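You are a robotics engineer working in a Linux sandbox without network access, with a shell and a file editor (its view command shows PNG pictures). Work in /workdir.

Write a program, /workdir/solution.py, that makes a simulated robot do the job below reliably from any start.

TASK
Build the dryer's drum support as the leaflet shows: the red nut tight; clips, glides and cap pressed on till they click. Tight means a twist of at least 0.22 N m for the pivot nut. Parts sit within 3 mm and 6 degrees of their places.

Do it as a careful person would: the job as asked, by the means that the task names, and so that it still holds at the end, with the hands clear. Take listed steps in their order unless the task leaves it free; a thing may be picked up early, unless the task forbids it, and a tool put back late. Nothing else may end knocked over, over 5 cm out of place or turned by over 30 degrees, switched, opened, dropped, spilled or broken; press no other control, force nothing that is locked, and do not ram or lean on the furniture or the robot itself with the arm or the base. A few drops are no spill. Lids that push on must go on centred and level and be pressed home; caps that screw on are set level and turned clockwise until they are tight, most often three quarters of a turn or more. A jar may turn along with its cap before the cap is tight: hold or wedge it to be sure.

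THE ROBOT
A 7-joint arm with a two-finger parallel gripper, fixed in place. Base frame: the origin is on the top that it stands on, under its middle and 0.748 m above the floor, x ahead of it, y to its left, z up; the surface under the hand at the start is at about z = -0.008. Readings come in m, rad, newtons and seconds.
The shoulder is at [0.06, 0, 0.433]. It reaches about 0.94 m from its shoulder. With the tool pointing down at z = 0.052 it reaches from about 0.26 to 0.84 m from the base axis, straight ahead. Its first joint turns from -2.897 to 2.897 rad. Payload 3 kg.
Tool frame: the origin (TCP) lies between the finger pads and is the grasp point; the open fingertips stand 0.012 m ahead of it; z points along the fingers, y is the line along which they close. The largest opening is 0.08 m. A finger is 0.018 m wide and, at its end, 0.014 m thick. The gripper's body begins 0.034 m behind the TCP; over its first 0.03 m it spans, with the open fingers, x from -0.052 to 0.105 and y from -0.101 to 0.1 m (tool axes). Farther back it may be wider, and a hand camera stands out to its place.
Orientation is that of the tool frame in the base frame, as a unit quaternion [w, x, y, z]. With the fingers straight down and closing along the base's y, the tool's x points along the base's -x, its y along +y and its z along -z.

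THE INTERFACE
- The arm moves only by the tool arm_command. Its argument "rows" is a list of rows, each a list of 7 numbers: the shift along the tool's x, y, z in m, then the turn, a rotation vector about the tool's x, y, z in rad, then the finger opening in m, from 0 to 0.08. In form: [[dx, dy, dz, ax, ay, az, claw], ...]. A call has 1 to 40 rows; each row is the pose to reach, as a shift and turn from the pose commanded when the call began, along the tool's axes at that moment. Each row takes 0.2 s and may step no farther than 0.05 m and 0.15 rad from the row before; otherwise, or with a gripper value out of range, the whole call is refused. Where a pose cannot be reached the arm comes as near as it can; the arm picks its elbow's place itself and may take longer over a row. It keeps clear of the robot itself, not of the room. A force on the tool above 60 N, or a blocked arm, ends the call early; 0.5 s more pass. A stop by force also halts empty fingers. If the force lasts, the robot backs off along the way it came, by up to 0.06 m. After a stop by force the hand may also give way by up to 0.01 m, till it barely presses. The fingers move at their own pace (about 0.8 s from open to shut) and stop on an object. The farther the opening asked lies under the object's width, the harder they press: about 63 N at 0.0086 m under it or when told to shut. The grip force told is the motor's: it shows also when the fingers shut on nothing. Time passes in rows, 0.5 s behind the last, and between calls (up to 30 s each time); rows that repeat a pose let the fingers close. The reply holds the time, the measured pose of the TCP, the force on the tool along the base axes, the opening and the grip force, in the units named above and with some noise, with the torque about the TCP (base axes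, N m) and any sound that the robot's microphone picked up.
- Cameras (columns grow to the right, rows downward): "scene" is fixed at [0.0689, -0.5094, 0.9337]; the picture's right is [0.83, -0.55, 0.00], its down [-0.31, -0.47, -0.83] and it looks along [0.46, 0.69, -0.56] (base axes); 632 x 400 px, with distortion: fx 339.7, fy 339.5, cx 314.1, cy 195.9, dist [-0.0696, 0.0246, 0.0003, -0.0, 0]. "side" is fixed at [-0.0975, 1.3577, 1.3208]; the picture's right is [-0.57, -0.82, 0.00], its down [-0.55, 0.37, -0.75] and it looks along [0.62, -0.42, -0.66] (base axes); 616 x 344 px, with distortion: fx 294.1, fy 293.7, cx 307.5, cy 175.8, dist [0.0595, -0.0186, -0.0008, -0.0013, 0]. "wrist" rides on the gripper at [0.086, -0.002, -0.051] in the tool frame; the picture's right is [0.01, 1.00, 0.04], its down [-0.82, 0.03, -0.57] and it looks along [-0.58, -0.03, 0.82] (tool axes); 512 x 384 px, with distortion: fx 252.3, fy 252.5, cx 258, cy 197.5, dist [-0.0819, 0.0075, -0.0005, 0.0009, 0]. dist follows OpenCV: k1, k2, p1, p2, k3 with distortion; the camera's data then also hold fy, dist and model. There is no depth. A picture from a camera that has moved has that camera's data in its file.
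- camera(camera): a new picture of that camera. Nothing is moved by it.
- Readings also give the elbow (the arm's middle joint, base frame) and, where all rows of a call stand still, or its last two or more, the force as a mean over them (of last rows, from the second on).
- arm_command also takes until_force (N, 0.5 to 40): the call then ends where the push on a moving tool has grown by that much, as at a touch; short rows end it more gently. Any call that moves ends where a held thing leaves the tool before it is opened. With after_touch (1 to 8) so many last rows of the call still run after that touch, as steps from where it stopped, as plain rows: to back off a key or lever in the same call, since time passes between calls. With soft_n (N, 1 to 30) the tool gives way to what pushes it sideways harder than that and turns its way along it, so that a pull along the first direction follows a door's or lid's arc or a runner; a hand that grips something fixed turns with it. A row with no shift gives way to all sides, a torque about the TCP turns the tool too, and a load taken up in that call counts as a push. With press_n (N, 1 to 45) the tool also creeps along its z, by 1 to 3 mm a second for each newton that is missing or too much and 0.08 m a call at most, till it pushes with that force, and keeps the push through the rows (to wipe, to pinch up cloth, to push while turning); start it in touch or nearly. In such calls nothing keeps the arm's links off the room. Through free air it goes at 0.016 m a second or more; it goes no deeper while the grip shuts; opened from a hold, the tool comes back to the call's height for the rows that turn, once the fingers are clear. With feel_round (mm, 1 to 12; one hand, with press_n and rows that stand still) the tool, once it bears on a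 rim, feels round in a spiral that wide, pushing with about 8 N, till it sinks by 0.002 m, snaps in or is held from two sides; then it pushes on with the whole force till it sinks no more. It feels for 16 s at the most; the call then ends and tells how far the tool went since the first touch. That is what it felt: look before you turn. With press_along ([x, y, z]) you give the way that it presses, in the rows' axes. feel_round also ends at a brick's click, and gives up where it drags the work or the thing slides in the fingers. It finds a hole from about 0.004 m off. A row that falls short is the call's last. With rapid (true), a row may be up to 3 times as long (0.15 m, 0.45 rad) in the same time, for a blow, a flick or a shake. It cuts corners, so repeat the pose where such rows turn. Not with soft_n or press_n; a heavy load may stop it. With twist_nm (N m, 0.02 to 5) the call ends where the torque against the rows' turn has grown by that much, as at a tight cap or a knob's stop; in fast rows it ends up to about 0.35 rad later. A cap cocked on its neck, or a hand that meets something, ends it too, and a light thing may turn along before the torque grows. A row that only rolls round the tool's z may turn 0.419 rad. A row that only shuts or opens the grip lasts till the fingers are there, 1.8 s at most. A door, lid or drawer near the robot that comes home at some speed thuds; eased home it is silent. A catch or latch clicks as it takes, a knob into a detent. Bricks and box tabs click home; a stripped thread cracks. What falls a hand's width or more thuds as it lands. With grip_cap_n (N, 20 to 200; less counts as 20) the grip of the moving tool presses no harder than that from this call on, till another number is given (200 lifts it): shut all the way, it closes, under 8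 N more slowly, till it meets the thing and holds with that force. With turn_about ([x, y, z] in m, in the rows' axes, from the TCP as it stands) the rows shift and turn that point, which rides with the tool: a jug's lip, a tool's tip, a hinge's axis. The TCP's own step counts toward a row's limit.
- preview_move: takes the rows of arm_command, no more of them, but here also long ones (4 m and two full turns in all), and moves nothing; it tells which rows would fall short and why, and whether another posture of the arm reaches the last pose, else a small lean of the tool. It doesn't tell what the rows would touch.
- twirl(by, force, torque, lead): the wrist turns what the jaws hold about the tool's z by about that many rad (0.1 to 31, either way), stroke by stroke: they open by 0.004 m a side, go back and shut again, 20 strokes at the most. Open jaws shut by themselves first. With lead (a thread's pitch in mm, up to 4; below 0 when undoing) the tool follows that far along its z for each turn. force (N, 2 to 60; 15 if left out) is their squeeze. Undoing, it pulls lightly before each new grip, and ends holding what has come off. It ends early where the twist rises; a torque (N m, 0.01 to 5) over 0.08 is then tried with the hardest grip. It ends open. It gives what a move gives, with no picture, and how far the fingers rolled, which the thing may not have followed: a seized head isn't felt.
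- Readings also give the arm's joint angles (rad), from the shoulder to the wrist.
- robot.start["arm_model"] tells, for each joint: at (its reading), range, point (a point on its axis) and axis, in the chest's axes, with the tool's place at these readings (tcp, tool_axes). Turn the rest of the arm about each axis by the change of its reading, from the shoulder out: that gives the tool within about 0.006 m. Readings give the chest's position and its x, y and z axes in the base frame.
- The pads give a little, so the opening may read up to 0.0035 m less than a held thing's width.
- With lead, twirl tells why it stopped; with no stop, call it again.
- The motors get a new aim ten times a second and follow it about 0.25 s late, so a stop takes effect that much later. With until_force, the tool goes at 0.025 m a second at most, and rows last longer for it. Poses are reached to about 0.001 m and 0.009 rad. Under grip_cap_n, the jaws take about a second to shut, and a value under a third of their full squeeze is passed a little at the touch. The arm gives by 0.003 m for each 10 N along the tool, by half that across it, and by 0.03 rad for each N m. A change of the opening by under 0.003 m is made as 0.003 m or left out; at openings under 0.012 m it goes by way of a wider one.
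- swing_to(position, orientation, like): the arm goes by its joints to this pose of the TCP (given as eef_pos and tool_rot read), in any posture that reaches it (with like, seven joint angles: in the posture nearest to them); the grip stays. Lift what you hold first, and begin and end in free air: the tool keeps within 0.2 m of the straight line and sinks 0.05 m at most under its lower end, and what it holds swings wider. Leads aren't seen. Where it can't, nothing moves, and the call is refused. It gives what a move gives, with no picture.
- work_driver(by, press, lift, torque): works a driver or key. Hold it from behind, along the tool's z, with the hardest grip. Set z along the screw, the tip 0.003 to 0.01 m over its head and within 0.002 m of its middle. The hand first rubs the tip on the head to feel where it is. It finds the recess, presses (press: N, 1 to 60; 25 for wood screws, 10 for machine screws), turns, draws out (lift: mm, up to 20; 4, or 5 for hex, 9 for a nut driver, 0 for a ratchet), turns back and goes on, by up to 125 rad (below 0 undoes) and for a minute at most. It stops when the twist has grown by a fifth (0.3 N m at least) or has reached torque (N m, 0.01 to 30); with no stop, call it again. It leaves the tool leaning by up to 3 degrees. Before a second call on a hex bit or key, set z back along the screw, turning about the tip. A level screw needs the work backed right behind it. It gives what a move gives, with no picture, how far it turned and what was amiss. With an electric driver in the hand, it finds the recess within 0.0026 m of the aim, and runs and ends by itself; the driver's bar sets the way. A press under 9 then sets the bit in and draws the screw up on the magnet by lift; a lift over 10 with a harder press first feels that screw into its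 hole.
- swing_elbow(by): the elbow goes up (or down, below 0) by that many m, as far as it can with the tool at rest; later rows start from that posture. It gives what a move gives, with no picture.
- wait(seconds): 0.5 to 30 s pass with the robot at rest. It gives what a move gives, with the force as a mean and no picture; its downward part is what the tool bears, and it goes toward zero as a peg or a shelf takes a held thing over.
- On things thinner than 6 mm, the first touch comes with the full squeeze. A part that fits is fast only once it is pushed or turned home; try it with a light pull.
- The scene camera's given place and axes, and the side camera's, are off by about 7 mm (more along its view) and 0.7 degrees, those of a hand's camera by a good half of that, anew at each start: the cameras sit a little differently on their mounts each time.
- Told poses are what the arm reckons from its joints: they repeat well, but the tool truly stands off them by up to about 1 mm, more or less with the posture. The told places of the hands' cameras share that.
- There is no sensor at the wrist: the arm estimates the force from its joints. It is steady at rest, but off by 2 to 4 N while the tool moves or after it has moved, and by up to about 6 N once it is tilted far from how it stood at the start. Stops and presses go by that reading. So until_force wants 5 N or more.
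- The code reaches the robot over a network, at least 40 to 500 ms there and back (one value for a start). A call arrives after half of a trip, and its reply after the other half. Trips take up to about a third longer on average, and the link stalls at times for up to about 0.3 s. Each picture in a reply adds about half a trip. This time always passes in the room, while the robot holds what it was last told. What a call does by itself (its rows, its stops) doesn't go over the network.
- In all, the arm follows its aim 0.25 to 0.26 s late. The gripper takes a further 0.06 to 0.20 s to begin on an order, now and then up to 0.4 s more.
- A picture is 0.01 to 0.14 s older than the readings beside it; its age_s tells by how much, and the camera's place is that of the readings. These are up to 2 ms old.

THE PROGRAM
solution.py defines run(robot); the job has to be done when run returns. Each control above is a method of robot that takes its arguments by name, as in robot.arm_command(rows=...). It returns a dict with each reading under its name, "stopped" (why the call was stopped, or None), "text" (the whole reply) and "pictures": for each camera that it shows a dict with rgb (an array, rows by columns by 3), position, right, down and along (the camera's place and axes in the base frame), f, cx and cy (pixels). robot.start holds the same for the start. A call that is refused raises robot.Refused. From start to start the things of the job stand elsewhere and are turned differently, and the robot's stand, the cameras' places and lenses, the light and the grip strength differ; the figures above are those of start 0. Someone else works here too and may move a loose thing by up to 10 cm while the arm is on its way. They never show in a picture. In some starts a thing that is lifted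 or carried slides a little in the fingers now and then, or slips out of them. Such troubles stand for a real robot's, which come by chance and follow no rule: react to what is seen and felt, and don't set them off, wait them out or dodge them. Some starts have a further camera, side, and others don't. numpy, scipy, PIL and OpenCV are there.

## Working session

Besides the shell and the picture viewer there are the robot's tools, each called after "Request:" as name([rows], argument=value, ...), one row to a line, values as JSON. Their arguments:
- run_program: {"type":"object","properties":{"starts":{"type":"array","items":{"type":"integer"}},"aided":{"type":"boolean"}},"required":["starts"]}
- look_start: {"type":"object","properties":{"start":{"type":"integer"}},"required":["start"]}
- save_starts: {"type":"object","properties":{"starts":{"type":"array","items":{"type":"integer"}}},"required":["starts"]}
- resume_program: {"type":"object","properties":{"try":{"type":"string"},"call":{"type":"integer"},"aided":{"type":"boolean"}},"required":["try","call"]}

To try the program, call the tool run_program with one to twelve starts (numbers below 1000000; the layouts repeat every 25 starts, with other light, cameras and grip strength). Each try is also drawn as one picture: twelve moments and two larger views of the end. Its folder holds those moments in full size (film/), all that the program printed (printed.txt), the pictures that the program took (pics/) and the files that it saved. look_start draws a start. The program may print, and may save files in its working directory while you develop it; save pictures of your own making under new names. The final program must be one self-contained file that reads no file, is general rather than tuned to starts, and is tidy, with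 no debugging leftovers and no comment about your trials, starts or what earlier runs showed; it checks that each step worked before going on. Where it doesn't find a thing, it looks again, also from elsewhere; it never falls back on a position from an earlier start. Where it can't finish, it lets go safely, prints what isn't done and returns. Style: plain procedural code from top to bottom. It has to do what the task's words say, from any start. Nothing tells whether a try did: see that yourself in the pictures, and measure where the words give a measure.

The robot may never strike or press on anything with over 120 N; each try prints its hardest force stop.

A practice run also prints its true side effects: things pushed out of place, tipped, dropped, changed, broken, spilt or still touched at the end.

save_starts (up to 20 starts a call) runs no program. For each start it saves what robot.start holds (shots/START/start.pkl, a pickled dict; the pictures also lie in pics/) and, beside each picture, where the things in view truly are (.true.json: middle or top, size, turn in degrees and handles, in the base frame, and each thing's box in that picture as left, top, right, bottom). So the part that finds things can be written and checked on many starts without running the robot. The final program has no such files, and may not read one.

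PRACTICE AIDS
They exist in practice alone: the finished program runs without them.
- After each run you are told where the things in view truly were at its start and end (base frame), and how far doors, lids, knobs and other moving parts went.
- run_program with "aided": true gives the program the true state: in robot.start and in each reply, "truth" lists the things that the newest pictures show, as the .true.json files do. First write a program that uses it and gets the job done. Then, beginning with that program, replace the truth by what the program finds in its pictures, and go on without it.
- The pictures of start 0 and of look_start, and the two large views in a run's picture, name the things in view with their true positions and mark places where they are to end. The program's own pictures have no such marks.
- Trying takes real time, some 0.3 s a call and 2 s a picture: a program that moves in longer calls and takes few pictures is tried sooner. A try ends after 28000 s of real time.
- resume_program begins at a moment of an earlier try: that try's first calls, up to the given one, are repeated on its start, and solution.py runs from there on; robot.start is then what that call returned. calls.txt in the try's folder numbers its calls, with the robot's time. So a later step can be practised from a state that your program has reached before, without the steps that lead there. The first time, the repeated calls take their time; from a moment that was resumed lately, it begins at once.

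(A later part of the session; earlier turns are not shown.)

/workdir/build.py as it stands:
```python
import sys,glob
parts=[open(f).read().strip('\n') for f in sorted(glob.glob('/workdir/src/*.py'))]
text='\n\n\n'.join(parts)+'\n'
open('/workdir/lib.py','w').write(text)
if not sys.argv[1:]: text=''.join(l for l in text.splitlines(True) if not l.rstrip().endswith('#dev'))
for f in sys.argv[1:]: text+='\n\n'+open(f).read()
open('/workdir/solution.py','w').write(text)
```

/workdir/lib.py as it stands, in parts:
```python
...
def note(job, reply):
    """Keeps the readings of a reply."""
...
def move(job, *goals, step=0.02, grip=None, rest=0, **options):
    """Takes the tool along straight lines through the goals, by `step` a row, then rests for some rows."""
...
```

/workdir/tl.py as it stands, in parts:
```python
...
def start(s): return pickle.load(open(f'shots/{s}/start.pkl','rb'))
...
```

```bash
cd /workdir && cat src/00_head.py src/10_arm.py src/75_mount.py
```

```text
"""Builds the dryer's drum support.

The wrist camera surveys the table and fits edge models of the board, the
bracket, the leaflet, the basket and the loose parts. The parts are then put on
in the leaflet's order; each is looked at closely before it is taken, in the
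fingers, and in its place. Lengths are in m, angles in rad, poses are 4 x 4.
"""
from itertools import product
from types import SimpleNamespace as Record

import cv2
import numpy as np
from scipy.spatial import ConvexHull
from scipy.spatial.transform import Rotation

MM = 0.001
X, Y, Z = np.eye(3)
inv = np.linalg.inv
norm = np.linalg.norm


class Setback(Exception):
    """A step did not work; the text says what was seen or felt."""


def others(things, without):
    return [thing for thing in things if not any(thing is other for other in without)]


# ---------------------------------------------------------------- geometry

def turned(vector):
    """The pose that turns by a rotation vector."""
    pose = np.eye(4)
    pose[:3, :3] = cv2.Rodrigues(np.asarray(vector, float))[0]
    return pose


def shifted(vector):
    pose = np.eye(4)
    pose[:3, 3] = vector
    return pose


def placed(pose, position):
    """The same orientation at another position."""
    pose = pose.copy()
    pose[:3, 3] = position
    return pose


def carry(pose, points):
    """Points of a frame, as seen from outside it."""
    return np.asarray(points, float) @ pose[:3, :3].T + pose[:3, 3]


def turn_of(pose):
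    return Rotation.from_matrix(pose[..., :3, :3]).as_rotvec()


def unit(vectors):
    return vectors / np.maximum(norm(vectors, axis=-1, keepdims=True), 1e-12)


def angle_between(a, b):
    return float(np.arccos(np.clip(unit(a) @ unit(b), -1, 1)))


def heading(vector):
    return float(np.arctan2(vector[1], vector[0]))


def pointing_down(yaw, lean=0.0):
    """A tool orientation with the camera's side toward yaw; a lean over 0 raises the camera."""
    return turned(Z * yaw) @ turned(X * np.pi) @ turned(Y * lean)


def box_points(low, high, spacing):
    """Points on the faces of a box."""
    axes = [np.linspace(a, b, int(np.ceil((b - a) / spacing)) + 1) for a, b in zip(low, high)]
    points = np.array(list(product(*axes)))
    return points[(np.isclose(points, low) | np.isclose(points, high)).any(axis=1)]


def block(pose, low, high, rounding=0.0):
    """An obstacle: a box in a frame, with its upright edges rounded."""
    low, high = np.asarray(low, float), np.asarray(high, float)
    return Record(pose=pose @ shifted((low + high) / 2), half=(high - low) / 2, rounding=rounding)


def distance_to(obstacle, points):
    local = np.abs((points - obstacle.pose[:3, 3]) @ obstacle.pose[:3, :3]) - obstacle.half
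    x, y, z = local[..., 0] + obstacle.rounding, local[..., 1] + obstacle.rounding, local[..., 2]
    side = np.hypot(np.maximum(x, 0), np.maximum(y, 0)) + np.minimum(np.maximum(x, y), 0) - obstacle.rounding
    return np.hypot(np.maximum(side, 0), np.maximum(z, 0)) + np.minimum(np.maximum(side, z), 0)


def clearance(obstacles, points, radii=0.0, enough=0.04):
    """For each set of points (or balls) the least distance to an obstacle, up to `enough`."""
    least = np.full(len(points), enough)
    middles = points.mean(axis=1)
    spans = (norm(points - middles[:, None], axis=2) + radii).max(axis=1)
    for obstacle in obstacles:
        near = distance_to(obstacle, middles) - spans < least
        if near.any():
            least[near] = np.minimum(least[near], (distance_to(obstacle, points[near]) - radii).min(axis=1))
    return least
# ---------------------------------------------------------------- the arm

OPEN = 0.08


def read_arm(start):
    model, chest = start["arm_model"], np.array(start["chest position"])
    tool = shifted(chest + model["tcp"])
    tool[:3, :3] = Rotation.from_matrix(np.array(model["tool_axes"]).T).as_matrix()
    low, high = np.array(model["range"]).T
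    return Record(at=np.array(model["at"]), points=chest + model["point"], axes=unit(np.array(model["axis"])),
                  tool=tool, low=low + 0.02, high=high - 0.02, shoulder=chest + model["point"][0])


def forward(arm, joints):
    """Tool poses, joint points and joint axes for rows of joint angles."""
    frame = np.tile(np.eye(4), (len(joints), 1, 1))
    points, axes = [], []
    for angle, point, axis in zip((joints - arm.at).T, arm.points, arm.axes):
        points.append(frame[:, :3, :3] @ point + frame[:, :3, 3])
        axes.append(frame[:, :3, :3] @ axis)
        step = np.tile(np.eye(4), (len(joints), 1, 1))
        step[:, :3, :3] = Rotation.from_rotvec(angle[:, None] * axis).as_matrix()
        step[:, :3, 3] = point - step[:, :3, :3] @ point
        frame = frame @ step
    return frame @ arm.tool, np.stack(points, axis=1), np.stack(axes, axis=1)


def solve_joints(arm, poses, seeds, rounds=40):
    """Joint angles near the seeds for the tool poses, and which of them reach."""
    joints = np.clip(seeds, arm.low, arm.high)
    todo = np.arange(len(joints))
    for _ in range(rounds):
        tools, points, axes = forward(arm, joints[todo])
        error = np.hstack([poses[todo, :3, 3] - tools[:, :3, 3],
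                           0.3 * turn_of(poses[todo, :3, :3] @ tools[:, :3, :3].transpose(0, 2, 1))])
        columns = np.concatenate([np.cross(axes, tools[:, None, :3, 3] - points), 0.3 * axes], axis=2)
        off = norm(error, axis=1) > 0.2 * MM
        todo, error, columns = todo[off], error[off], columns[off]
        if not len(todo):
            break
        damping = (1e-5 + 0.03 * norm(error, axis=1))[:, None, None] * np.eye(6)
        for _ in range(2):
            step = (columns @ np.linalg.solve(columns.transpose(0, 2, 1) @ columns + damping, error[..., None]))[..., 0]
            columns[(joints[todo] <= arm.low) & (step < 0) | (joints[todo] >= arm.high) & (step > 0)] = 0
        step /= np.maximum(1, np.abs(step).max(axis=1, keepdims=True) / 0.4)
        joints[todo] = np.clip(joints[todo] + step, arm.low, arm.high)
    return joints, ~np.isin(np.arange(len(joints)), todo)


def postures(arm, poses):
    """Postures that reach the poses, with the forearm rolled in several ways: (index of the pose, joints)."""
    seeds = []
    for pose, roll in product(poses, (0.0, 1.2, -1.2, 2.4, -2.4)):
        out = pose[:3, 3] - 0.2 * pose[:3, 2] - arm.shoulder
        far = np.clip((norm(out[:2]) - 0.3) / 0.45, 0, 1)
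        middle = (arm.low[6] + arm.high[6]) / 2
        last = (heading(out) - heading(pose[:3, 1]) + np.pi / 2 - roll - middle + np.pi) % (2 * np.pi) - np.pi + middle
        seeds.append([heading(out), 0.2 + 0.7 * far, 0, 2.7 - 1.2 * far, roll, 0.4 * np.cos(roll), last])
    index = np.repeat(np.arange(len(poses)), len(seeds) // len(poses))
    joints, reached = solve_joints(arm, poses[index], np.array(seeds))
    return index[reached], joints[reached]


def strain(arm, joints):
    """How awkward postures are: near a joint's end, stretched out or twisted."""
    room = np.minimum(joints - arm.low, arm.high - joints)
    return ((np.maximum(0, 1 - room / 0.2) ** 2).sum(axis=1) + 2 * np.maximum(0, 0.95 - joints[:, 3])
            + 0.25 * np.abs(joints[:, 4]) + 0.2 * np.abs(joints[:, 2]))


def hand_points(mount):
    """Points on the gripper's body, the box on its back and the camera."""
    body = box_points((-0.032, -0.103, -0.105), (0.032, 0.103, -0.034), 0.013)
    body[:, 0] *= np.interp(body[:, 2], (-0.09, -0.034), (1, 0.66))
    back = box_points((-0.053, -0.017, -0.085), (-0.025, 0.017, -0.036), 0.012)
    camera = carry(mount, box_points((-0.016, -0.016, -0.031), (0.016, 0.016, 0.001), 0.011))
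    palm = box_points((-0.016, -0.096, -0.034), (0.016, 0.096, -0.034), 0.009)
    stalk = np.linspace((0.03, 0, -0.08), mount[:3, 3], 7)
    return np.vstack([body, palm, back, camera, stalk])


FINGER_POINTS = np.vstack([box_points((-0.009, 0, -0.006), (0.009, 0.014, 0.012), 0.005),
                           box_points((-0.010, 0.012, -0.034), (0.010, 0.026, -0.02), 0.01)])


def finger_points(gap):
    finger = FINGER_POINTS + Y * gap / 2
    return np.vstack([finger, finger * (1, -1, 1)])


def swept(poses, points):
    return points @ poses[:, :3, :3].transpose(0, 2, 1) + poses[:, None, :3, 3]


def link_clearance(job, obstacles, joints):
    """Clearance of the forearm and wrist, taken as balls."""
    tools, points, axes = forward(job.arm, joints)
    wrist, forearm, across = points[:, 4], axes[:, 4], axes[:, 5]
    balls = [(wrist - back * forearm + out * across, radius) for back, out, radius in (
        (0, 0, 0.06), (0, 0.075, 0.058), (0.09, 0.07, 0.045), (0.18, 0.02, 0.07), (0.28, 0, 0.07), (0.38, 0, 0.09))]
    balls += [(tools[:, :3, 3] - back * tools[:, :3, 2], 0.055) for back in (0.13, 0.19, 0.25)]
    return clearance(obstacles, np.stack([ball[0] for ball in balls], axis=1), np.array([ball[1] for ball in balls]))


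def tool_clearance(job, obstacles, tools):
    """Clearance of the hand with its fingers as they stand and with what it holds."""
    tips = finger_points(job.gap)
    if job.held:
        tips = np.vstack([tips, carry(job.in_hand, job.held.shape.points[::5] * job.held.size)])
    return np.minimum(clearance(obstacles, swept(tools, job.hand)), clearance(obstacles, swept(tools, tips)))


def arm_clearance(job, obstacles, joints):
    return np.minimum(tool_clearance(job, obstacles, forward(job.arm, joints)[0]),
                      link_clearance(job, obstacles, joints))


def blocks_of(thing):
    return [block(thing.pose @ frame, low * thing.size, high * thing.size, rounding * thing.size[0])
            for frame, low, high, rounding in thing.shape.blocks]


def obstacles_of(job, without=(), unseen=0.0):
    """The table, with room for unseen things, and all that is known to stand on it but for what is in the hand."""
    table = block(np.eye(4), (-2, -2, -1), (2, 2, job.table + unseen))
    return sum(map(blocks_of, others(job.things, [job.held, *without])), [table])


def note(job, reply):
    """Keeps the readings of a reply."""
    w, x, y, z = reply["tool_rot"]
    job.tool = shifted(reply["eef_pos"])
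    job.tool[:3, :3] = Rotation.from_quat([x, y, z, w]).as_matrix()
    job.joints = np.array(reply["joint angles"])
    job.gap = reply["finger_gap"]
    job.clicked |= any(sound in str(reply.get("heard")) for sound in ("snap", "click"))
    return reply


def move(job, *goals, step=0.02, grip=None, rest=0, **options):
    """Takes the tool along straight lines through the goals, by `step` a row, then rests for some rows."""
    if grip is not None:
        job.grip = float(np.clip(grip, 0, OPEN))
    rows, last = [], np.zeros(6)
    for goal in goals:
        change = inv(job.tool) @ goal
        row = np.concatenate([change[:3, 3], turn_of(change)])
        count = int(max(norm((row - last)[:3]) / step, norm((row - last)[3:]) / 0.1)) + 1
        rows += list(np.linspace(last, row, count + 1)[1:])
        last = row
    rows = [row.tolist() + [job.grip] for row in rows + [last] * rest]
    return note(job, job.robot.arm_command(rows=rows, **options))


def way_is_free(job, obstacles, way):
    """Whether swings through these postures keep clear; close to its ends a way may be as tight as they are."""
    legs = [np.linspace(a, b, int(np.abs(b - a).max() / 0.03) + 6) for a, b in zip(way, way[1:])]
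    tracks = [forward(job.arm, leg)[0][:, :3, 3] for leg in legs]
    for track in tracks:
        if (track[:, 2].min() < min(track[0, 2], track[-1, 2]) - 0.035
                or norm(track - np.linspace(track[0], track[-1], len(track)), axis=1).max() > 0.16):
            return False
    free = arm_clearance(job, obstacles, np.vstack(legs))
    gone = np.concatenate([[0], np.cumsum(norm(np.diff(np.vstack(tracks), axis=0), axis=1))])
    wanted = np.minimum(min(free[0] - MM, 0.008) + 0.12 * gone, min(free[-1] - MM, 0.008) + 0.12 * (gone[-1] - gone))
    return bool((free >= np.minimum(wanted, 0.018)).all())


def raised(job, joints, height):
    """A like posture with the tool higher and nearer to the middle of the arm's reach."""
    tool = forward(job.arm, joints[None])[0][0]
    out = (tool[:3, 3] - job.arm.shoulder) * (1, 1, 0)
    shift = Z * height + unit(out) * np.clip(np.clip(norm(out), 0.35, 0.7) - norm(out), -height, height) / 2
    return solve_joints(job.arm, (shifted(shift) @ tool)[None], joints[None])[0][0]


def ways(job, goal):
    """Ways to a posture, the plain ones first."""
    start = job.joints
    yield [start, goal]
    for height in (0.05, 0.1, 0.18, 0.3):
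        for share in (0.5, 0.0, 1.0):
            yield [start, raised(job, start + share * (goal - start), height), goal]
        first, last = raised(job, start, height), raised(job, goal, height)
        yield [start, first, last, goal]
        yield [start, first, raised(job, (first + last) / 2, height), last, goal]


def swing(job, joints, tool, tries=3):
    """Swings to a posture on a free way; tells whether it got there."""
    obstacles = obstacles_of(job, unseen=job.unseen)
    way = next((way for way in ways(job, joints) if way_is_free(job, obstacles, way)), None)
    if way is None:
        return False
    poses, job.way_back = list(forward(job.arm, np.array(way))[0][1:-1]) + [tool], None
    for like, pose in zip(way[1:], poses):
        x, y, z, w = Rotation.from_matrix(pose[:3, :3]).as_quat().tolist()
        try:
            reply = job.robot.swing_to(position=pose[:3, 3].tolist(), orientation=[w, x, y, z], like=like.tolist())
        except job.robot.Refused:
            # Rows can still get the arm out of a posture from which it will not swing.
            some = (like - job.joints) * min(1, 0.7 / np.abs(like - job.joints).max())
            move(job, *forward(job.arm, np.linspace(job.joints, job.joints + some, 5)[1:])[0], step=0.03)
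            return tries > 1 and swing(job, joints, tool, tries - 1)
        if note(job, reply)["stopped"]:
            raise Setback(f"a swing was stopped: {reply['stopped']}")
    return True


def go_to_best(job, tools, costs, margin=0.015):
    """Swings to the best of these tool poses that is free and in reach; tells whether there was one."""
    tools, costs, obstacles = np.array(tools), np.array(costs), obstacles_of(job, unseen=job.unseen)
    free = tool_clearance(job, obstacles, tools) > margin
    if not free.any():
        return False
    tools, costs = tools[free], costs[free]
    index, joints = postures(job.arm, tools)
    if not len(index):
        return False
    costs = costs[index] + strain(job.arm, joints) + 0.1 * np.abs(joints - job.joints).max(axis=1)
    free = link_clearance(job, obstacles, joints) > margin
    order = [k for k in np.argsort(costs) if free[k]]
    return any(swing(job, joints[k], tools[index[k]]) for k in order[:24:3])
# ---------------------------------------------------------------- mounting parts

PRESSED = ("glide", "clip", "cap")
SEATED = 0.0045
NUT_TORQUE, NUT_LEAD, NUT_TRAVEL = 0.35, 1.25, 0.007


def nearest_alike(kind, pose, like):
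    """The pose, turned as the part's symmetry allows to come nearest to another."""
    if len(ALIKE[kind]) > 3:
        return pose @ turned(Z * heading((inv(pose) @ like)[:3, 0]))
    return min(pose @ ALIKE[kind], key=lambda one: norm(turn_of(inv(one) @ like)))


def refit_seat(job, seat, view):
    """Fits the bracket, and the idler arm if it bears the seat, to a close view; tells whether that worked."""
    before, base = job.bracket.pose, base_of(job, seat)
    fit(job, [job.bracket], [view], [freedom(0.003, 0.01, 0.002, 0.0005)], (6, 4, 3, 2, 1.5), job.things)
    carry_along(job, before)
    keep(job, "bracket", view, [job.bracket], inv(before) @ job.bracket.pose)  #dev
    if base.seat:
        before = base.pose  #dev
        fit(job, [base], [view], [freedom(0, 0.01, 0.0005)], (4, 3, 2, 1.5), job.things)
        keep(job, "base", view, [base], inv(before) @ base.pose)  #dev
    return edge_match(job, job.bracket, [view], job.things) > 0.5


def line_up(job, seat):
    """Brings the held part over its post, checked by a look at both; gives the access and the part's place."""
    for _ in range(4):
        access = seat_access(job, job.held, seat, job.in_hand, job.width)
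        if not access:
            break
        go_to(job, access)
        view = take_view(job)
        look_in_hand(job, view)
        if not refit_seat(job, seat, view):
            job.failed.append(access.joints)
            find_again(job, job.bracket, looks_at_bracket(job) + [view])
            continue
        home = nearest_alike(seat.kind, seat_pose(job, seat), job.held.pose)
        off = inv(home) @ job.held.pose
        if norm(off[:2, 3]) < 0.01 and norm(turn_of(off)) < 0.12:
            return access, home
    raise Setback(f"the {seat.kind} cannot be brought to its place as it is held")


def push(job, force, *goals, rest=8, **options):
    """Presses along the bracket's posts."""
    along = -job.tool[:3, :3].T @ job.bracket.pose[:3, 2]
    return move(job, *goals, rest=rest, press_n=force, press_along=along.tolist(), **options)


def thread(job, seat, home):
    """Lowers the held part onto its post, feeling round where it bears; tells whether it went down."""
    def tool_at(height, turn=0.0):
        return home @ placed(turned(Z * turn), Z * height) @ inv(job.in_hand)

    def height():
        check_hold(job)
        tell("off", inv(home) @ job.tool @ job.in_hand)  #dev
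        return (inv(home) @ job.tool @ job.in_hand)[2, 3]

    top, lowest = seat.post * job.scale, LET_DROP.get(seat.kind, -MM)
    down = lowest + 0.005 + NUT_TRAVEL * (seat.kind == "nut")
    move(job, tool_at(top + 0.012), tool_at(top + 0.004), step=0.006)
    move(job, tool_at(top + 0.002), tool_at(lowest), step=0.004, until_force=7)
    for spiral in (4, 0, 6):
        now = height()
        if job.clicked or now < down:
            return True
        if spiral:
            push(job, 10, feel_round=spiral)
        else:
            push(job, 10, *(tool_at(now, 0.05 * np.sin(k * np.pi / 6)) for k in range(25)), rest=0)
    return job.clicked or height() < down


def set_in(job, seat):
    """Puts the held part on its post, presses it if it is to click, and lets go."""
    for _ in range(3):
        access, home = line_up(job, seat)
        job.clicked = False
        if thread(job, seat, home) or move(job, access.start, step=0.01, until_force=12)["stopped"]:
            break
        job.failed.append(access.joints)
    else:
        raise Setback(f"the {seat.kind} did not go onto its post")
    if seat.kind in PRESSED and not job.clicked:
        push(job, 25)
        push(job, 2, rest=5)
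    let_go(job, access.gap, shifted(home[:3, 2] * APPROACH) @ job.tool)


def height_on_post(job, part, seat):
    """By a look, how high a part stands over its place; raises a setback if it is not on its post."""
    part.seat, views = seat, [take_view(job)]
    for side in (1.5, 1.5, None):
        if not refit_seat(job, seat, views[0]) and len(views) > 1:
            find_again(job, job.bracket, looks_at_bracket(job) + views)
        part.pose = home = nearest_alike(part.kind, seat_pose(job, seat), part.pose)
        guesses = [new_thing(part.kind, home, part.size) for _ in range(2)]
        search(job, guesses[1:], views, np.outer(np.arange(3 * MM, seat.post * job.scale, MM), home[:3, 2]), 2)
        covers = others(job.things, [part])
        for guess in guesses:
            fit(job, [guess], views, [freedom(0.02, 0.03, 0.0005, 0.002)], (5, 4, 3, 2, 1.5), covers)
        matches = [edge_match(job, guess, views, covers) for guess in guesses]
        part.pose = guesses[np.argmax(matches)].pose
        keep(job, "after", views[0], [part], inv(home) @ part.pose)  #dev
        height = (inv(home) @ part.pose)[2, 3]
        if max(matches) > (0.45 if side is None else 0.6):
            return height
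        if side:
            views = looks(job, [(middle_of(part), 0.16, 0.75, heading(job.tool[:3, 0]) + side)]) + views
    job.things, job.last_seen = others(job.things, [part]), [middle_of(part)]
    raise Setback(f"the {part.kind} is not on its post")


def reach_over(job, part, depth, gap, sweep):
    """Brings the upright hand down over a part on its post, till the fingertips are this deep under its top."""
    top = ARM_THICK * MM if part.kind == "idler arm" else part.shape.height
    axis = placed(nearest_alike(part.kind, seat_pose(job, part.seat), part.pose), carry(part.pose, Z * top * job.scale))
    tools = axis @ shifted(Z * (0.012 - depth)) @ turns_about_z(24) @ pointing_down(0)
    obstacles = obstacles_of(job, [part, job.bracket])
    if sweep and clearance(obstacles, swept(tools, job.hand)).min() < 0:
        raise Setback(f"there is no room to turn the {part.kind}")
    access = best_access(job, tools, tools @ shifted(-Z * APPROACH), [gap], gap, obstacles)
    if not access:
        raise Setback(f"the hand cannot get over the {part.kind}")
    go_to(job, access)
    move(job, access.tool, step=0.01, until_force=7)


def press_home(job, part):
    """Presses on a part's top with the fingertips, which straddle a post that stands out."""
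    reach_over(job, part, MM, 0.0 if part.kind in ("glide", "cap") else 0.0145 * job.scale, False)
    push(job, 25)
    if part.kind in PRESSED and not job.clicked:
        push(job, 45)
        if not job.clicked:
            move(job, job.tool @ shifted(Z * 0.002), step=0.001, rest=3)
    push(job, 2, rest=5)
    move(job, job.way_back)


def screw_down(job, part, cocked):
    """Turns the nut, back first if it is cocked, till the twist rises; tells whether it did."""
    reach_over(job, part, 0.007, job.width + 0.012, True)
    if cocked:
        note(job, job.robot.twirl(by=-4, force=20, lead=-NUT_LEAD))
    for _ in range(4):
        stopped = note(job, job.robot.twirl(by=25, force=20, torque=NUT_TORQUE, lead=NUT_LEAD))["stopped"]
        if stopped:
            break
    move(job, grip=job.width + 0.016, rest=1)
    move(job, job.tool @ shifted(-Z * APPROACH))
    job.way_back = None
    return "torque asked" in str(stopped)


def make_fast(job, part, seat):
    """Works on a part that is on its post till it is down, has clicked if it is pressed, and is tight if it is the nut."""
    fast = job.clicked if part.kind in PRESSED else part.kind != "nut"
    for attempt in range(4):
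        height = height_on_post(job, part, seat)
        if height < SEATED and fast:
            return True
        if attempt == 3:
            return False
        if part.kind == "nut":
            fast = screw_down(job, part, fast)
        else:
            press_home(job, part)
            fast |= job.clicked
```

```bash
cd /workdir && cat src/80_job.py src/70_handle.py; cat dev/torque.py
```

```text
# ---------------------------------------------------------------- the job

def draw_back(job):
    """Takes the hand back out the way that it went in."""
    move(job, rest=3)
    if job.way_back is not None:
        move(job, job.way_back, step=0.01, until_force=25)


def put_on(job, seat):
    """One step of the leaflet, begun anew after each setback; tells whether it is done."""
    job.failed, job.tried = [], job.joints
    for _ in range(10):
        try:
            if job.held:
                check_hold(job)
                put_down(job)
            part = next((thing for thing in job.things if thing.seat is seat), None)
            if not part:
                part = seek(job, seat.kind)
                access = plan_taking(job, part, seat)
                print("   plan", *access.why)  #dev
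                take(job, part, access)
                if not access.direct:
                    continue
                set_in(job, seat)
            return make_fast(job, part, seat)
        except (Setback, job.robot.Refused) as setback:
            print(f"Setback: {setback}.")
            job.failed.append(job.tried)
            draw_back(job)
    return False


def clear_hands(job):
    """Sets down what is still held and lifts the hand away."""
    if job.held:
        drop = heights_of(job, new_thing(job.held.kind, job.tool @ job.in_hand, job.scale)).min()
        move(job, shifted(-Z * drop) @ job.tool, until_force=7)
        let_go(job, job.gap + 0.014, shifted(Z * APPROACH) @ job.tool)
    if not look_at(job, job.tool[:3, 3] * (1, 1, 0), 0.35):
        move(job, shifted(Z * 0.05) @ job.tool, until_force=10)


def run(robot):
    job, todo = new_job(robot), list(SEATS)
    try:
        survey(job)
        while todo and put_on(job, todo[0]):
            todo.pop(0)
        clear_hands(job)
    except (Setback, robot.Refused) as setback:
        print(f"Stopped: {setback}.")
    print("Not done: " + ", ".join(seat.kind for seat in todo) if todo else "The drum support is built.")
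# ---------------------------------------------------------------- taking, holding and putting down

def go_to(job, access):
    """Swings to the start of an access, with the fingers at its gap if they are empty."""
    job.tried = access.joints
    if not job.held and abs(job.gap - access.gap) > MM:
        move(job, grip=access.gap, rest=1)
    if not swing(job, access.joints, access.start):
        raise Setback("the arm found no free way")
    job.way_back = access.start


def check_hold(job):
    """Raises a setback if the fingers no longer hold the part."""
    if job.gap < 0.4 * job.width:
        part, job.held = job.held, None
        job.things, job.last_seen = others(job.things, [part]), [job.tool[:3, 3] * (1, 1, 0) + Z * job.table]
        raise Setback(f"the {part.kind} has slipped out of the fingers")


def take(job, part, access):
    """Grips a part and lifts it."""
    go_to(job, access)
    view, planned = take_view(job), part.pose
    fit(job, [part], [view], [resting(part, 0.005, 0.05, 0.003, 0.0005)], (6, 4, 3, 2, 1.5), job.things)
    keep(job, "pre", view, [part], inv(planned) @ part.pose)  #dev
    if not views_of(job, middle_of(part), [view], 1):
        part.pose = planned
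    elif likeness(job, part, [view]) < 0.35:
        raise Setback(f"the {part.kind} is no longer where it was")
    # A part that hardly rises from the ground is taken with the fingertips on the ground, and held lightly.
    thin = heights_of(job, part).max() < 0.006
    tool = part.pose @ inv(planned) @ access.tool
    move(job, tool @ shifted(-Z * 0.035), shifted(-Z * 0.0025 * thin) @ tool, step=0.01, until_force=10)
    tell("at", inv(tool) @ job.tool)  #dev
    short = carry(inv(job.tool), tool[:3, 3])
    if norm(short) > 0.005:
        raise Setback(f"the hand stopped short of the {part.kind}")
    move(job, grip=0, rest=2, grip_cap_n=20)
    if abs(job.gap + MM - access.width) > 0.005:
        move(job, grip=access.gap, rest=2)
        raise Setback(f"the fingers did not close well on the {part.kind}")
    job.held, job.width, job.in_hand = part, access.width, shifted(short * (1, 0, 1)) @ access.in_hand
    job.first_hold, part.gripped = job.in_hand, True
    move(job, job.tool, shifted(Z * 0.002) @ job.tool @ shifted(-Z * 0.005), access.start, step=0.012,
         grip_cap_n=20 if thin else 200)
    check_hold(job)


def look_in_hand(job, view):
    """Finds how the held part sits in the fingers, also if it has slid or swivelled between them."""
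    check_hold(job)
    part, across = job.held, view.tool[:3, 1]
    part.pose = view.tool @ job.in_hand
    fit(job, [part], [view], [resting(part, 0.015, 0.03, 0.0006, 0.0006, across)], (5, 3, 2, 1.5))
    if edge_match(job, part, [view]) < 0.65:
        pads = view.tool @ shifted(Z * PAD)
        guesses = [new_thing(part.kind, pads @ turned(Y * swivel) @ inv(pads) @ view.tool @ job.in_hand, part.size, True)
                   for swivel in np.arange(-6, 7) * 0.09]
        guesses = best_of(guesses, search(job, guesses, [view], flat_shifts(0.012, MM) @ view.tool[:3, [0, 2, 1]].T, 2), 5)
        for guess in guesses:
            fit(job, [guess], [view], [resting(guess, 0.02, 0.05, 0.002, 0.0006, across)], (5, 4, 3, 2, 1.5))
        best = max(guesses, key=lambda guess: evidence(job, guess, [view]))
        print("   slid?", round(evidence(job, best, [view]) / (evidence(job, part, [view]) + 1e-9), 2))  #dev
        if evidence(job, best, [view]) > 2 * evidence(job, part, [view]):
            part.pose = best.pose
    keep(job, "hand", view, [part], shifted(-Z * PAD) @ inv(view.tool) @ part.pose @ inv(job.in_hand) @ shifted(Z * PAD))  #dev
    job.in_hand = inv(view.tool) @ part.pose
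    slip = job.in_hand @ inv(job.first_hold)
    if edge_match(job, part, [view]) < 0.3 or norm(turn_of(slip)) > 0.45 or norm(carry(slip, Z * PAD) - Z * PAD) > 0.008:
        raise Setback(f"the {part.kind} does not sit well in the fingers")


def let_go(job, gap, away):
    """Opens the fingers and draws the hand back."""
    part = job.held
    part.pose, part.gripped, job.held = job.tool @ job.in_hand, False, None
    move(job, grip=gap, rest=2)
    move(job, away)


def free_spots(job, part):
    """Level places within easy reach that have room all round, and how awkward they are."""
    spots = flat_grid(job.board.pose @ shifted(Z * 0.025), 0.45, 0.24, 0.03).reshape(-1, 3)
    spots = spots[[abs(board_edge(job, spot)[0]) > part.shape.radius + 0.025 for spot in spots]]
    obstacles = obstacles_of(job, [job.board])[1:]
    room = clearance(obstacles, spots[:, None] - Z * 0.01, enough=0.15) - part.shape.radius
    above = clearance(obstacles, spots[:, None] + Z * 0.05, enough=0.14)
    out, spots[:, 2] = norm((spots - job.arm.shoulder)[:, :2], axis=1), ground(job, spots)
    costs = (8 * np.maximum(0, np.abs(out - 0.5) - 0.12) + 30 * np.maximum(0, 0.06 - room) + 15 * (0.14 - above)
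             + norm(spots - job.tool[:3, 3], axis=1) + (spots[:, 2] <= job.table))
    best = [k for k in np.argsort(costs) if room[k] > 0.02][:24]
    return spots[best], costs[best]


def put_down(job):
    """Sets the held part down at a free spot, as nearly upright as the hand can lean."""
    part, obstacles, gap = job.held, obstacles_of(job), min(OPEN, job.gap + 0.014)
    spots, costs = free_spots(job, part)
    hanging = pointing_down(0) @ job.in_hand
    axis, angle = unit(np.cross(hanging[:3, 2], Z)), angle_between(hanging[:3, 2], Z)
    if not len(spots):
        raise Setback(f"there is no free spot for the {part.kind}")
    for turn in np.append(np.arange(min(angle, 0.95), 0, -0.05), 0):
        tool = turned(axis * turn) @ pointing_down(0)
        lowest = min(carry(tool @ job.in_hand, part.shape.corners * part.size)[:, 2].min(),
                     carry(tool, finger_points(gap))[:, 2].min() - MM)
        tools = np.vstack([shifted(spot - Z * lowest) @ turns_about_z(12) @ tool for spot in spots])
        access = best_access(job, tools, shifted(Z * APPROACH) @ tools, [gap], gap, obstacles, np.repeat(costs, 12))
        if access and access.cost < costs[0] + 4:
            break
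    else:
        raise Setback(f"there is no room to put the {part.kind} down")
    print("   down", np.degrees([angle, turn]).round(), access.tool[:3, 3].round(3), round(access.room, 4))  #dev
    go_to(job, access)
    move(job, access.tool, step=0.01, until_force=7)
    let_go(job, gap, access.start)
    job.last_seen = [middle_of(part)]
def run(robot):
    job = Record(robot=robot, clicked=False, grip=robot.start["finger_gap"]); note(job, robot.start)
    def state():
        T = robot.camera(camera="wrist")["truth"]
        g = lambda n: next((t for t in T if n in t["name"]), None)
        n, b = g("pivot nut"), g("bracket")
        return f'n{n and n["yaw"]} b{b and b["yaw"]}'.replace('.0', '')
    def roll(a, g, step=.15):
        n = int(abs(a) / step) + 1
        return note(job, robot.arm_command(rows=[[0, 0, 0, 0, 0, a * (k + 1) / n, g] for k in range(n)]))
    def series(r):
        t = [r["wrist_torque"][2]] + [robot.wait(seconds=s)["wrist_torque"][2] for s in (.5, .5, 4)]
        return ' '.join(f'{x - t[-1]:.2f}' for x in t[:-1]) + f' ({t[-1]})'
    print('free', *(series(roll(-.1, .042)) + ';' for _ in range(3)))
    move(job, grip=0, rest=4, grip_cap_n=200, soft_n=3)
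    print('undo', *(series(roll(-.4, 0)) + state() + ';' for _ in range(3)))
    for k in range(22): print(series(roll(.1, 0, .04)), state(), end='; ')
    move(job, grip=.042, rest=3)
```

```bash
cd /workdir && cat src/31_models.py | sed -n 1,62p; python3 - <<'E'
import pickle,glob
for r in sorted(glob.glob('runs/01[124]_*')):
    try: s,log=pickle.load(open(r+'/log.pkl','rb'))
    except Exception as e: print(r,e); continue
    gf=max(l[2].get('grip_force',0) for l in log if isinstance(l[2],dict))
    for i,(n,k,rep) in enumerate(log):
        if n=='twirl' and rep['stopped']:
            print(r[5:],i+1,gf,round(rep['joint angles'][6],2), rep['stopped'][:200])
E
```

```text
PLATE = 14.0
AXLES, TABS, STUD, PIN = [(-105, 30), (105, 30)], [(-28, 50), (28, 50)], (-45, -42), (-5, -42)
ARM_HOLES, ARM_AXLE, ARM_THICK = (-47.5, -7.5), 47.5, 8.0
MAT, TUB, STICK = (681, 261), rounded(rectangle(184, 222), 25), 8.0
TRIANGLE = rounded(circle(13.1, count=3), 3.8)

SHEET = placed(turned(X * 1.049), (0, -95.5, 6.3))
SHEET_FRAMES = [rectangle(403, 261, 0, 137.5), rectangle(403, 87, 0, 137.5), rectangle(101, 261, -50.5, 137.5),
                rectangle(101, 261, 151, 137.5)]

SHAPES = {
    "stand": make_shape([prism(rectangle(347, 346, -26.5, 43), 68, 101), prism(circle(125), -30, 68),
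                         prism(rounded(rectangle(95, 20, 17), 70), 102, 500), prism(circle(50, -150, 170), 102, 1500)],
                        spacing=500, round_solids=[1, 2, 3]),
    "finger": make_shape([prism(rectangle(18, 14, 0, 7.5), -6, 10),
                          np.vstack([level(rectangle(18, 7, 0, 12), -5), level(rectangle(21, 9, 0, 22.5), -22)]),
                          prism(rectangle(22, 15, 0, 19.5), -42, -21)], spacing=50),
    "board": make_shape([prism(rectangle(692, 272), 0, 9.5)], [(level(rectangle(*MAT), 9.5), Z)], spacing=10, drawn=0),
    "leaflet": make_shape([np.vstack([carry(SHEET, prism(rectangle(421, 300, 0, 150), -3, 0)),
                                      level(rectangle(420, 1, 0, 96), 0)])],
                          [(carry(SHEET, level(frame, 0)), SHEET[:3, 2]) for frame in SHEET_FRAMES], spacing=12),
    "basket": make_shape([prism(TUB, 59, 60), prism(TUB, 0, 59), prism(rectangle(150, 110), 60, 95),
                          prism(rectangle(110, 70), 95, 118)], spacing=8, drawn=1),
    "stick": make_shape([prism(rectangle(8, 42), 0, STICK)], spacing=50),
    "plate": make_shape([prism(rectangle(300, 150), PLATE - 1, PLATE)], spacing=15),
    "bracket": make_shape(
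        [prism(rectangle(299.4, 149.4), 3.4, PLATE - 0.1)] + [post(6, PLATE, 70.2, *at, chamfer=1.2) for at in AXLES]
        + [post(3.9, PLATE, 38.6, *STUD), post(4, PLATE, 25.5, *PIN)]
        + [prism(rectangle(18.3, 3, *at), PLATE, 23.6) for at in TABS], spacing=2.5, round_solids=[1, 2, 3, 4]),
    "glide": make_shape([prism(rectangle(32, 16), 0, 14), prism(rectangle(29.8, 13.8), 14, 17.6)],
                        [(level(rectangle(19, 3.6), 0), -Z)]),
    "spacer": ring_shape(11, 12, 6.4),
    "roller": make_shape([prism(circle(37), 0, 18), prism(circle(13.1), 15, 30)],
                         [(level(circle(6.3), 30), Z), (level(circle(28), 18), Z),
                          (level(circle(6.3), 0), -Z), (level(circle(28), 0), -Z)], spacing=2.5, round_solids=[0, 1]),
    "washer": ring_shape(14, 3, 6.4),
    "clip": make_shape([prism(TRIANGLE, 0, 9)], [(level(circle(6.0), 9), Z), (level(circle(6.0), 0), -Z)]),
    "idler arm": make_shape([prism(rectangle(127, 28), 0, ARM_THICK), post(5, ARM_THICK, 40, ARM_AXLE)],
                            [(level(circle(4.4, x), z), up) for x in ARM_HOLES for z, up in ((ARM_THICK, Z), (0, -Z))],
                            spacing=2.0, round_solids=[1]),
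    "nut": make_shape([prism(circle(15), 6, 17), prism(circle(9), 0, 6)],
                      [(level(circle(4), 17), Z), (level(circle(4), 0), -Z)], round_solids=[0, 1]),
    "pulley": make_shape([prism(circle(26), 19, 22), prism(circle(22), 3, 19), prism(circle(26), 0, 3)],
                         [(level(circle(5.3), 22), Z), (level(circle(5.3), 0), -Z)], spacing=2.5, round_solids=[0, 1, 2]),
    "cap": make_shape([np.vstack([prism(circle(10), 0, 12.8), level(circle(7.2), 14.9), level(circle(3.6), 16.2)])],
                      [(level(circle(5), 0), -Z)], round_solids=[0]),
}
SHAPES["basket"].blocks[:2] = [(np.eye(4), np.array([-120, -139, 0]) * MM, np.array([120, 139, 61]) * MM, 0.025)]
SHAPES["leaflet"].blocks = [(np.eye(4), np.array([-213, y, 0]) * MM, np.array([213, 98, z]) * MM, 0)
                            for y, z in ((-100, 8), (-10, 150))]
SHAPES["leaflet"].blocks.append((placed(SHEET, SHEET[:3, 3] * MM), np.array([-213, 0, -45]) * MM,
                                 np.array([213, 303, 3]) * MM, 0))


# The leaflet's steps in their order: each part's place on the bracket and the top of the post that takes it, in mm.
IDLER = (STUD[0] - ARM_HOLES[0], STUD[1])
IDLER_AXLE = (IDLER[0] + ARM_AXLE, IDLER[1])
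STEPS = [("glide", TABS, PLATE, 24), ("spacer", AXLES, PLATE, 70), ("roller", AXLES, 26, 70), ("washer", AXLES, 56, 70),
         ("clip", AXLES, 60, 70), ("idler arm", [IDLER], PLATE, 39), ("nut", [STUD], 22, 39),
         ("pulley", [IDLER_AXLE], 22, 54), ("cap", [IDLER_AXLE], 44, 54)]
SEATS = [Record(kind=kind, place=np.array([*at, height]) * MM, yaw=np.pi / 2 * (kind == "clip"), post=(top - height) * MM)
         for kind, places, height, top in STEPS for at in places]
011_start126 265 59.9 -0.18 the twist at the wrist rose to the torque asked for
011_start128 254 32.0 0.91 the twist at the wrist rose to the torque asked for
011_start129 252 36.8 0.0 the twist at the wrist rose to the torque asked for
011_start132 266 57.8 0.81 the twist at the wrist rose to the torque asked for
011_start139 292 49.6 0.12 the twist at the wrist rose to the torque asked for
012_start133 272 32.8 0.2 the twist at the wrist rose to the torque asked for
012_start135 303 37.6 -0.46 the twist at the wrist rose to the torque asked for
012_start137 300 44.7 -0.25 the twist at the wrist rose to the torque asked for
012_start138 295 59.7 -0.61 the twist at the wrist rose to the torque asked for
014_start142 282 59.0 0.23 the twist at the wrist rose to the torque asked for
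014_start143 270 54.6 1.06 the twist at the wrist rose to the torque asked for
014_start144 283 41.7 0.55 the twist at the wrist rose to the torque asked for
014_start145 282 62.4 0.17 the twist at the wrist rose to the torque asked for
014_start146 339 38.6 -0.04 the twist at the wrist rose to the torque asked for
014_start147 278 52.8 0.99 the twist at the wrist rose to the torque asked for
014_start149 259 62.7 0.14 the twist at the wrist rose to the torque asked for
014_start165 274 57.7 -0.15 the twist at the wrist rose to the torque asked for
```

```bash
cd /workdir && python3 - <<'E'
import pickle,glob
s,log=pickle.load(open('runs/011_start128/log.pkl','rb'))
for i,(n,k,rep) in enumerate(log):
    if n=='twirl': print(i+1,k,rep['text'][:900]); print()
print(s['arm_model']['range'])
E
grep -n twirl runs/011_start128/calls.txt runs/012_start133/calls.txt; cat dev/log.py
```

```text
253 {'by': 25, 'force': 20, 'torque': 0.35, 'lead': 1.25} time_s: 511.7
eef_pos: [0.419, 0.1975, 0.0552]
tool_rot: [-0.013, 0.891, 0.454, 0.003]
wrist_force: [0.3, -0.3, 0.9]
mean force: [0.64, -0.27, 1.03]
wrist_torque: [0.09, 0.0, -0.12]
finger_gap: 0.0486
grip_force: 0.0
joint angles: [0.817, 0.628, -0.126, 2.456, 1.1, 0.108, 1.819]
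elbow: [0.2399, 0.177, 0.6411]
chest position: [0.0002, -0.0001, 0.433]
chest axes: [[1.0, 0.0, 0.0], [0.0, 1.0, 0.0], [0.0, 0.0, 1.0]]
fingers rolled: 17.104
strokes: 6

254 {'by': 25, 'force': 20, 'torque': 0.35, 'lead': 1.25} time_s: 583.9
eef_pos: [0.4189, 0.1976, 0.0509]
tool_rot: [-0.007, 0.473, 0.881, 0.001]
wrist_force: [0.8, -1.4, -0.5]
mean force: [0.76, -1.44, -0.4]
wrist_torque: [0.17, 0.2, 0.02]
finger_gap: 0.0467
grip_force: 0.1
joint angles: [0.642, 0.623, -0.005, 2.503, 0.714, 0.026, 0.911]
elbow: [0.261, 0.1501, 0.6419]
chest position: [0.0002, -0.0001, 0.433]
chest axes: [[1.0, 0.0, 0.0], [0.0, 1.0, 0.0], [0.0, 0.0, 1.0]]
fingers rolled: 14.87
strokes: 7
stopped: the twist at the wrist rose to the torque asked for

[[-2.86234, 2.86234], [-1.72788, 1.72788], [-2.86234, 2.86234], [0.10472, 3.03687], [-2.86234, 2.86234], [-0.57596, 3.12414], [-3.64774, 2.07694]]
runs/011_start128/calls.txt:253:253 511.7 s twirl
runs/011_start128/calls.txt:254:254 583.9 s twirl
runs/012_start133/calls.txt:271:271 601.0 s twirl
runs/012_start133/calls.txt:272:272 669.8 s twirl
import pickle, time, re as _re
class Logged:
    def __init__(self, robot):
        self.r = robot; self.start = robot.start; self.Refused = robot.Refused; self.log = []; self.n = 0
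        self.truth = robot.start.get('truth'); self.loud = True
    def __getattr__(self, name):
        def call(**k):
            self.n += 1
            try: r = getattr(self.r, name)(**k)
            except self.Refused as e:
                self.log.append((name, k, str(e))); print('#', self.n, name, 'REFUSED', e); raise
            if 'truth' in r: self.truth = r['truth']
            c = dict(r); c['pictures'] = {n: {a: b for a, b in p.items() if a != 'rgb'} for n, p in (r.get('pictures') or {}).items()}
            self.log.append((name, k, c))
            if name != 'camera' and (name != 'swing_to' or r['stopped']) and self.loud:
                t = ' | '.join(l for l in r['text'].split('\n') if l and not _re.match('mean force|time_s|eef_pos|tool_rot|wrist_|finger_gap|grip_force|joint|elbow|chest', l))
                o = {a: b for a, b in k.items() if a not in ('rows', 'like', 'position', 'orientation')}
                if t or 'press_n' in o or r.get('finger_gap') != self.__dict__.get('g'): self.g = r.get('finger_gap'); o.pop('press_along', 0); print('#', self.n, name[:5], *o.values(), *([r['wrist_force'], r['finger_gap'], r['grip_force']] if 'eef_pos' in r else []), t.replace('the force on the tool changed by as much as was asked; the commanded pose now lies on the row\'s line, as far along as the tool got','TOUCH')[:400])
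            return r
        return call
    def save(self):
        s = dict(self.start); s['pictures'] = {n: {a: b for a, b in p.items() if a != 'rgb'} for n, p in s['pictures'].items()}
        pickle.dump((s, self.log), open('log.pkl', 'wb'))
        pickle.dump(KEEP, open('keep.pkl', 'wb')); pickle.dump(CLOSE, open('close.pkl', 'wb')); pickle.dump(MARKS, open('marks.pkl', 'wb'))
KEEP = []; MARKS = []
def tell(tag, d, *more):
    print('  ', tag, *(f'{x:.1f}' for x in d[:3, 3] * 1e3), '|', *(f'{x:.1f}' for x in np.degrees(turn_of(d))), *more)
def keep(job, tag, v, th, d):
    KEEP.append((tag, job.robot.n, v.tool, v.gap, job.mount, [(t.kind, t.pose, t.size) for t in th]))
    tell(f'{tag}@{job.robot.n}', d, f'm{edge_match(job, th[0], [v], job.things):.2f}')
def mark(job, seat):
    print('=====', seat.kind, 'call', job.robot.n, 'cpu', round(time.process_time()))
    MARKS.append((job.robot.n, job.mount, job.table, job.white, job.scale, [(t.kind, t.pose, t.size, [k for k, x in enumerate(SEATS) if x is t.seat]) for t in job.things]))

CLOSE = []
def state(job):
    return (job.robot.n, job.mount, job.table, job.white, job.scale, [(t.kind, t.pose, t.size, [k for k, x in enumerate(SEATS) if x is t.seat]) for t in job.things])
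def restore(job, st):
    _, job.mount, job.table, job.white, job.scale, th = st
    job.things = [new_thing(k, np.array(p), np.array(s)) for k, p, s, _ in th]
    for t, x in zip(job.things, th):
        t.seat = SEATS[x[3][0]] if x[3] else None
        if t.kind in ('board', 'bracket', 'leaflet', 'basket'): setattr(job, t.kind, t)
    job.hand = hand_points(job.mount); job.unseen = 0.035
def closely(job, part, spot, views):
    CLOSE.append((state(job), part.kind, spot, [(v.n, v.gap) for v in views], part.pose))
    print(f'   close@{job.robot.n}', len(views), (middle_of(part) * 1e3).round(), part.pose[2, :3].round(2), round(part.score, 2), round(part.lead, 2))
_tv, _po, _run = take_view, put_on, run
def take_view(job):
    v = _tv(job); v.n = job.robot.n; return v
def put_on(job, seat):
    mark(job, seat); return _po(job, seat)
def run(robot):
    import sys, io, traceback
    robot = Logged(robot); real = sys.stdout; sys.stdout = buf = io.StringIO()
    try: _run(robot)
    except Exception: print('CRASH', traceback.format_exc()[-700:].replace('\n', ' | '))
    finally:
        sys.stdout = real; robot.save(); open('dev.txt', 'w').write(buf.getvalue())
        print('\n'.join(l[:110 if l[0] != 'C' else 800] for l in buf.getvalue().split('\n') if l[:1].isupper() and l != 'Setback: test.')[-900:])
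```

```bash
cd /workdir && cat > dev/torque.py <<'E'
def run(robot):
    job = Record(robot=robot, clicked=False, grip=robot.start["finger_gap"]); note(job, robot.start)
    def state():
        T = robot.camera(camera="wrist")["truth"]
        g = lambda n: next((t for t in T if n in t["name"]), None)
        n, b = g("pivot nut"), g("bracket")
        return f'n{n and n["yaw"]} b{b and b["yaw"]}'.replace('.0', '')
    def roll(a, g, step=.15):
        n = int(abs(a) / step) + 1
        return note(job, robot.arm_command(rows=[[0, 0, 0, 0, 0, a * (k + 1) / n, g] for k in range(n)]))
    def series(r):
        t = [r["wrist_torque"][2]] + [robot.wait(seconds=s)["wrist_torque"][2] for s in (4,)]
        return f'{t[0]:.2f} {t[1]:.2f}'
    print(state())
    print('free', *(series(roll(-.2, .042)) + ';' for _ in range(4)))
    move(job, grip=0, rest=4, grip_cap_n=200, soft_n=3)
    print('on', job.gap, *(series(roll(.1, 0, .04)) + ' ' + state() + ';' for _ in range(10)))
    print('undo', *(series(roll(-.4, 0)) + ' ' + state() + ';' for _ in range(4)))
    for k in range(22): print(series(roll(.1, 0, .04)), state(), job.gap, end='; ')
    move(job, grip=.042, rest=3)
E
python3 build.py dev/torque.py
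```

```text
(no output)
```

Request:
resume_program(try="011_start128", call=254, aided=true)

```text
start 128: the program ran to its end; ended at 834 s after 119 calls; force stops 0; side effects: the hand isn't clear of ds bracket; picture: runs/018_start128/film.png
truly, at the start (base frame, m): drum support bracket middle [0.484, 0.196, 0.041], turned -45.0 degrees; idler arm middle [0.543, 0.435, 0.027], turned -51.0 degrees; idler pulley middle [0.438, 0.423, 0.017], turned -119.0 degrees; brass spacer middle [0.127, 0.401, 0.012], turned 167.0 degrees; drum roller middle [0.271, 0.402, 0.021], turned 156.0 degrees; fiber washer middle [0.155, 0.243, 0.015], turned -165.0 degrees; brass spacer middle [0.196, 0.44, 0.002], turned -18.0 degrees; drum roller middle [0.275, 0.156, 0.021], turned -144.0 degrees; fiber washer middle [0.164, 0.177, 0.015], turned 160.0 degrees; pivot nut middle [0.693, 0.359, 0.014], turned -171.0 degrees; axle cap middle [0.786, 0.223, 0.004], turned 4.0 degrees; triangle clip middle [0.734, 0.379, 0.01], turned 178.0 degrees; drum glide middle [0.684, 0.198, 0.005], turned -66.0 degrees; triangle clip middle [0.727, 0.421, 0.01], turned 105.0 degrees; drum glide middle [0.793, 0.182, 0.005], turned -8.0 degrees; orange t-shirt middle [-0.042, 0.363, 0.031], its own corners (two of the hem, then the upper outer ends) [[0.036, 0.38, 0.001], [-0.034, 0.36, 0.001], [-0.106, 0.452, 0.0], [0.025, 0.295, 0.0]], the middle of its top edge [-0.128, 0.372, 0.004], 20% lying open
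truly, at the end (base frame, m): drum support bracket middle [0.485, 0.194, 0.041], turned -46.0 degrees; idler arm middle [0.455, 0.16, 0.039], turned -45.0 degrees; idler pulley middle [0.439, 0.424, 0.017], turned -119.0 degrees; drum roller middle [0.587, 0.136, 0.045], turned 66.0 degrees; drum roller middle [0.429, 0.296, 0.05], turned 7.0 degrees; fiber washer middle [0.43, 0.296, 0.068], turned 174.0 degrees; pivot nut middle [0.419, 0.197, 0.036], turned 99.0 degrees; axle cap middle [0.786, 0.223, 0.004], turned 4.0 degrees; triangle clip middle [0.43, 0.293, 0.075], turned -166.0 degrees; drum glide middle [0.502, 0.254, 0.03], turned -46.0 degrees; drum glide middle [0.544, 0.211, 0.028], turned 134.0 degrees; green work board middle [0.465, 0.323, 0.004], turned 9.0 degrees
n110 b-45
free 0.11 0.07; 0.15 0.16; 0.06 -0.01; -0.10 0.03;
on 0.0314 0.40 0.12 n109 b-45; 0.31 -0.04 n109 b-45; 0.57 0.29 n109 b-45; 0.77 0.37 n105 b-45; 0.72 0.39 n103 b-45; 0.63 0.27 n102 b-45; 0.43 0.06 n102 b-45; 0.52 0.21 n102 b-45; 0.38 0.05 n102 b-45; 0.72 0.40 n101 b-45;
undo -0.09 0.04 n119 b-45; 0.13 0.13 n142 b-45; 0.12 0.09 n165 b-45; 0.12 0.12 n-172 b-45;
-0.04 -0.05 n-178 b-45 0.0304; -0.06 -0.06 n177 b-45 0.0304; 0.03 0.01 n171 b-45 0.0304; 0.05 0.03 n165 b-45 0.0304; 0.05 0.05 n160 b-45 0.0304; 0.00 0.01 n154 b-45 0.0304; 0.03 0.03 n147 b-45 0.0304; 0.23 0.20 n142 b-45 0.0304; -0.04 -0.04 n136 b-45 0.0304; 0.22 0.24 n130 b-45 0.0304; 0.17 0.10 n125 b-45 0.0304; 0.13 0.01 n119 b-45 0.0304; 0.46 0.10 n114 b-45 0.0304; 0.47 0.17 n110 b-45 0.0304; 0.87 0.49 n106 b-45 0.0304; 0.79 0.29 n102 b-45 0.0307; 0.44 0.13 n101 b-45 0.0307; 0.13 -0.03 n101 b-45 0.031; 0.32 -0.04 n101 b-45 0.031; 0.28 0.00 n101 b-45 0.0304; 0.61 0.33 n100 b-45 0.0301; 0.63 0.32 n99 b-46 0.0304;
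```

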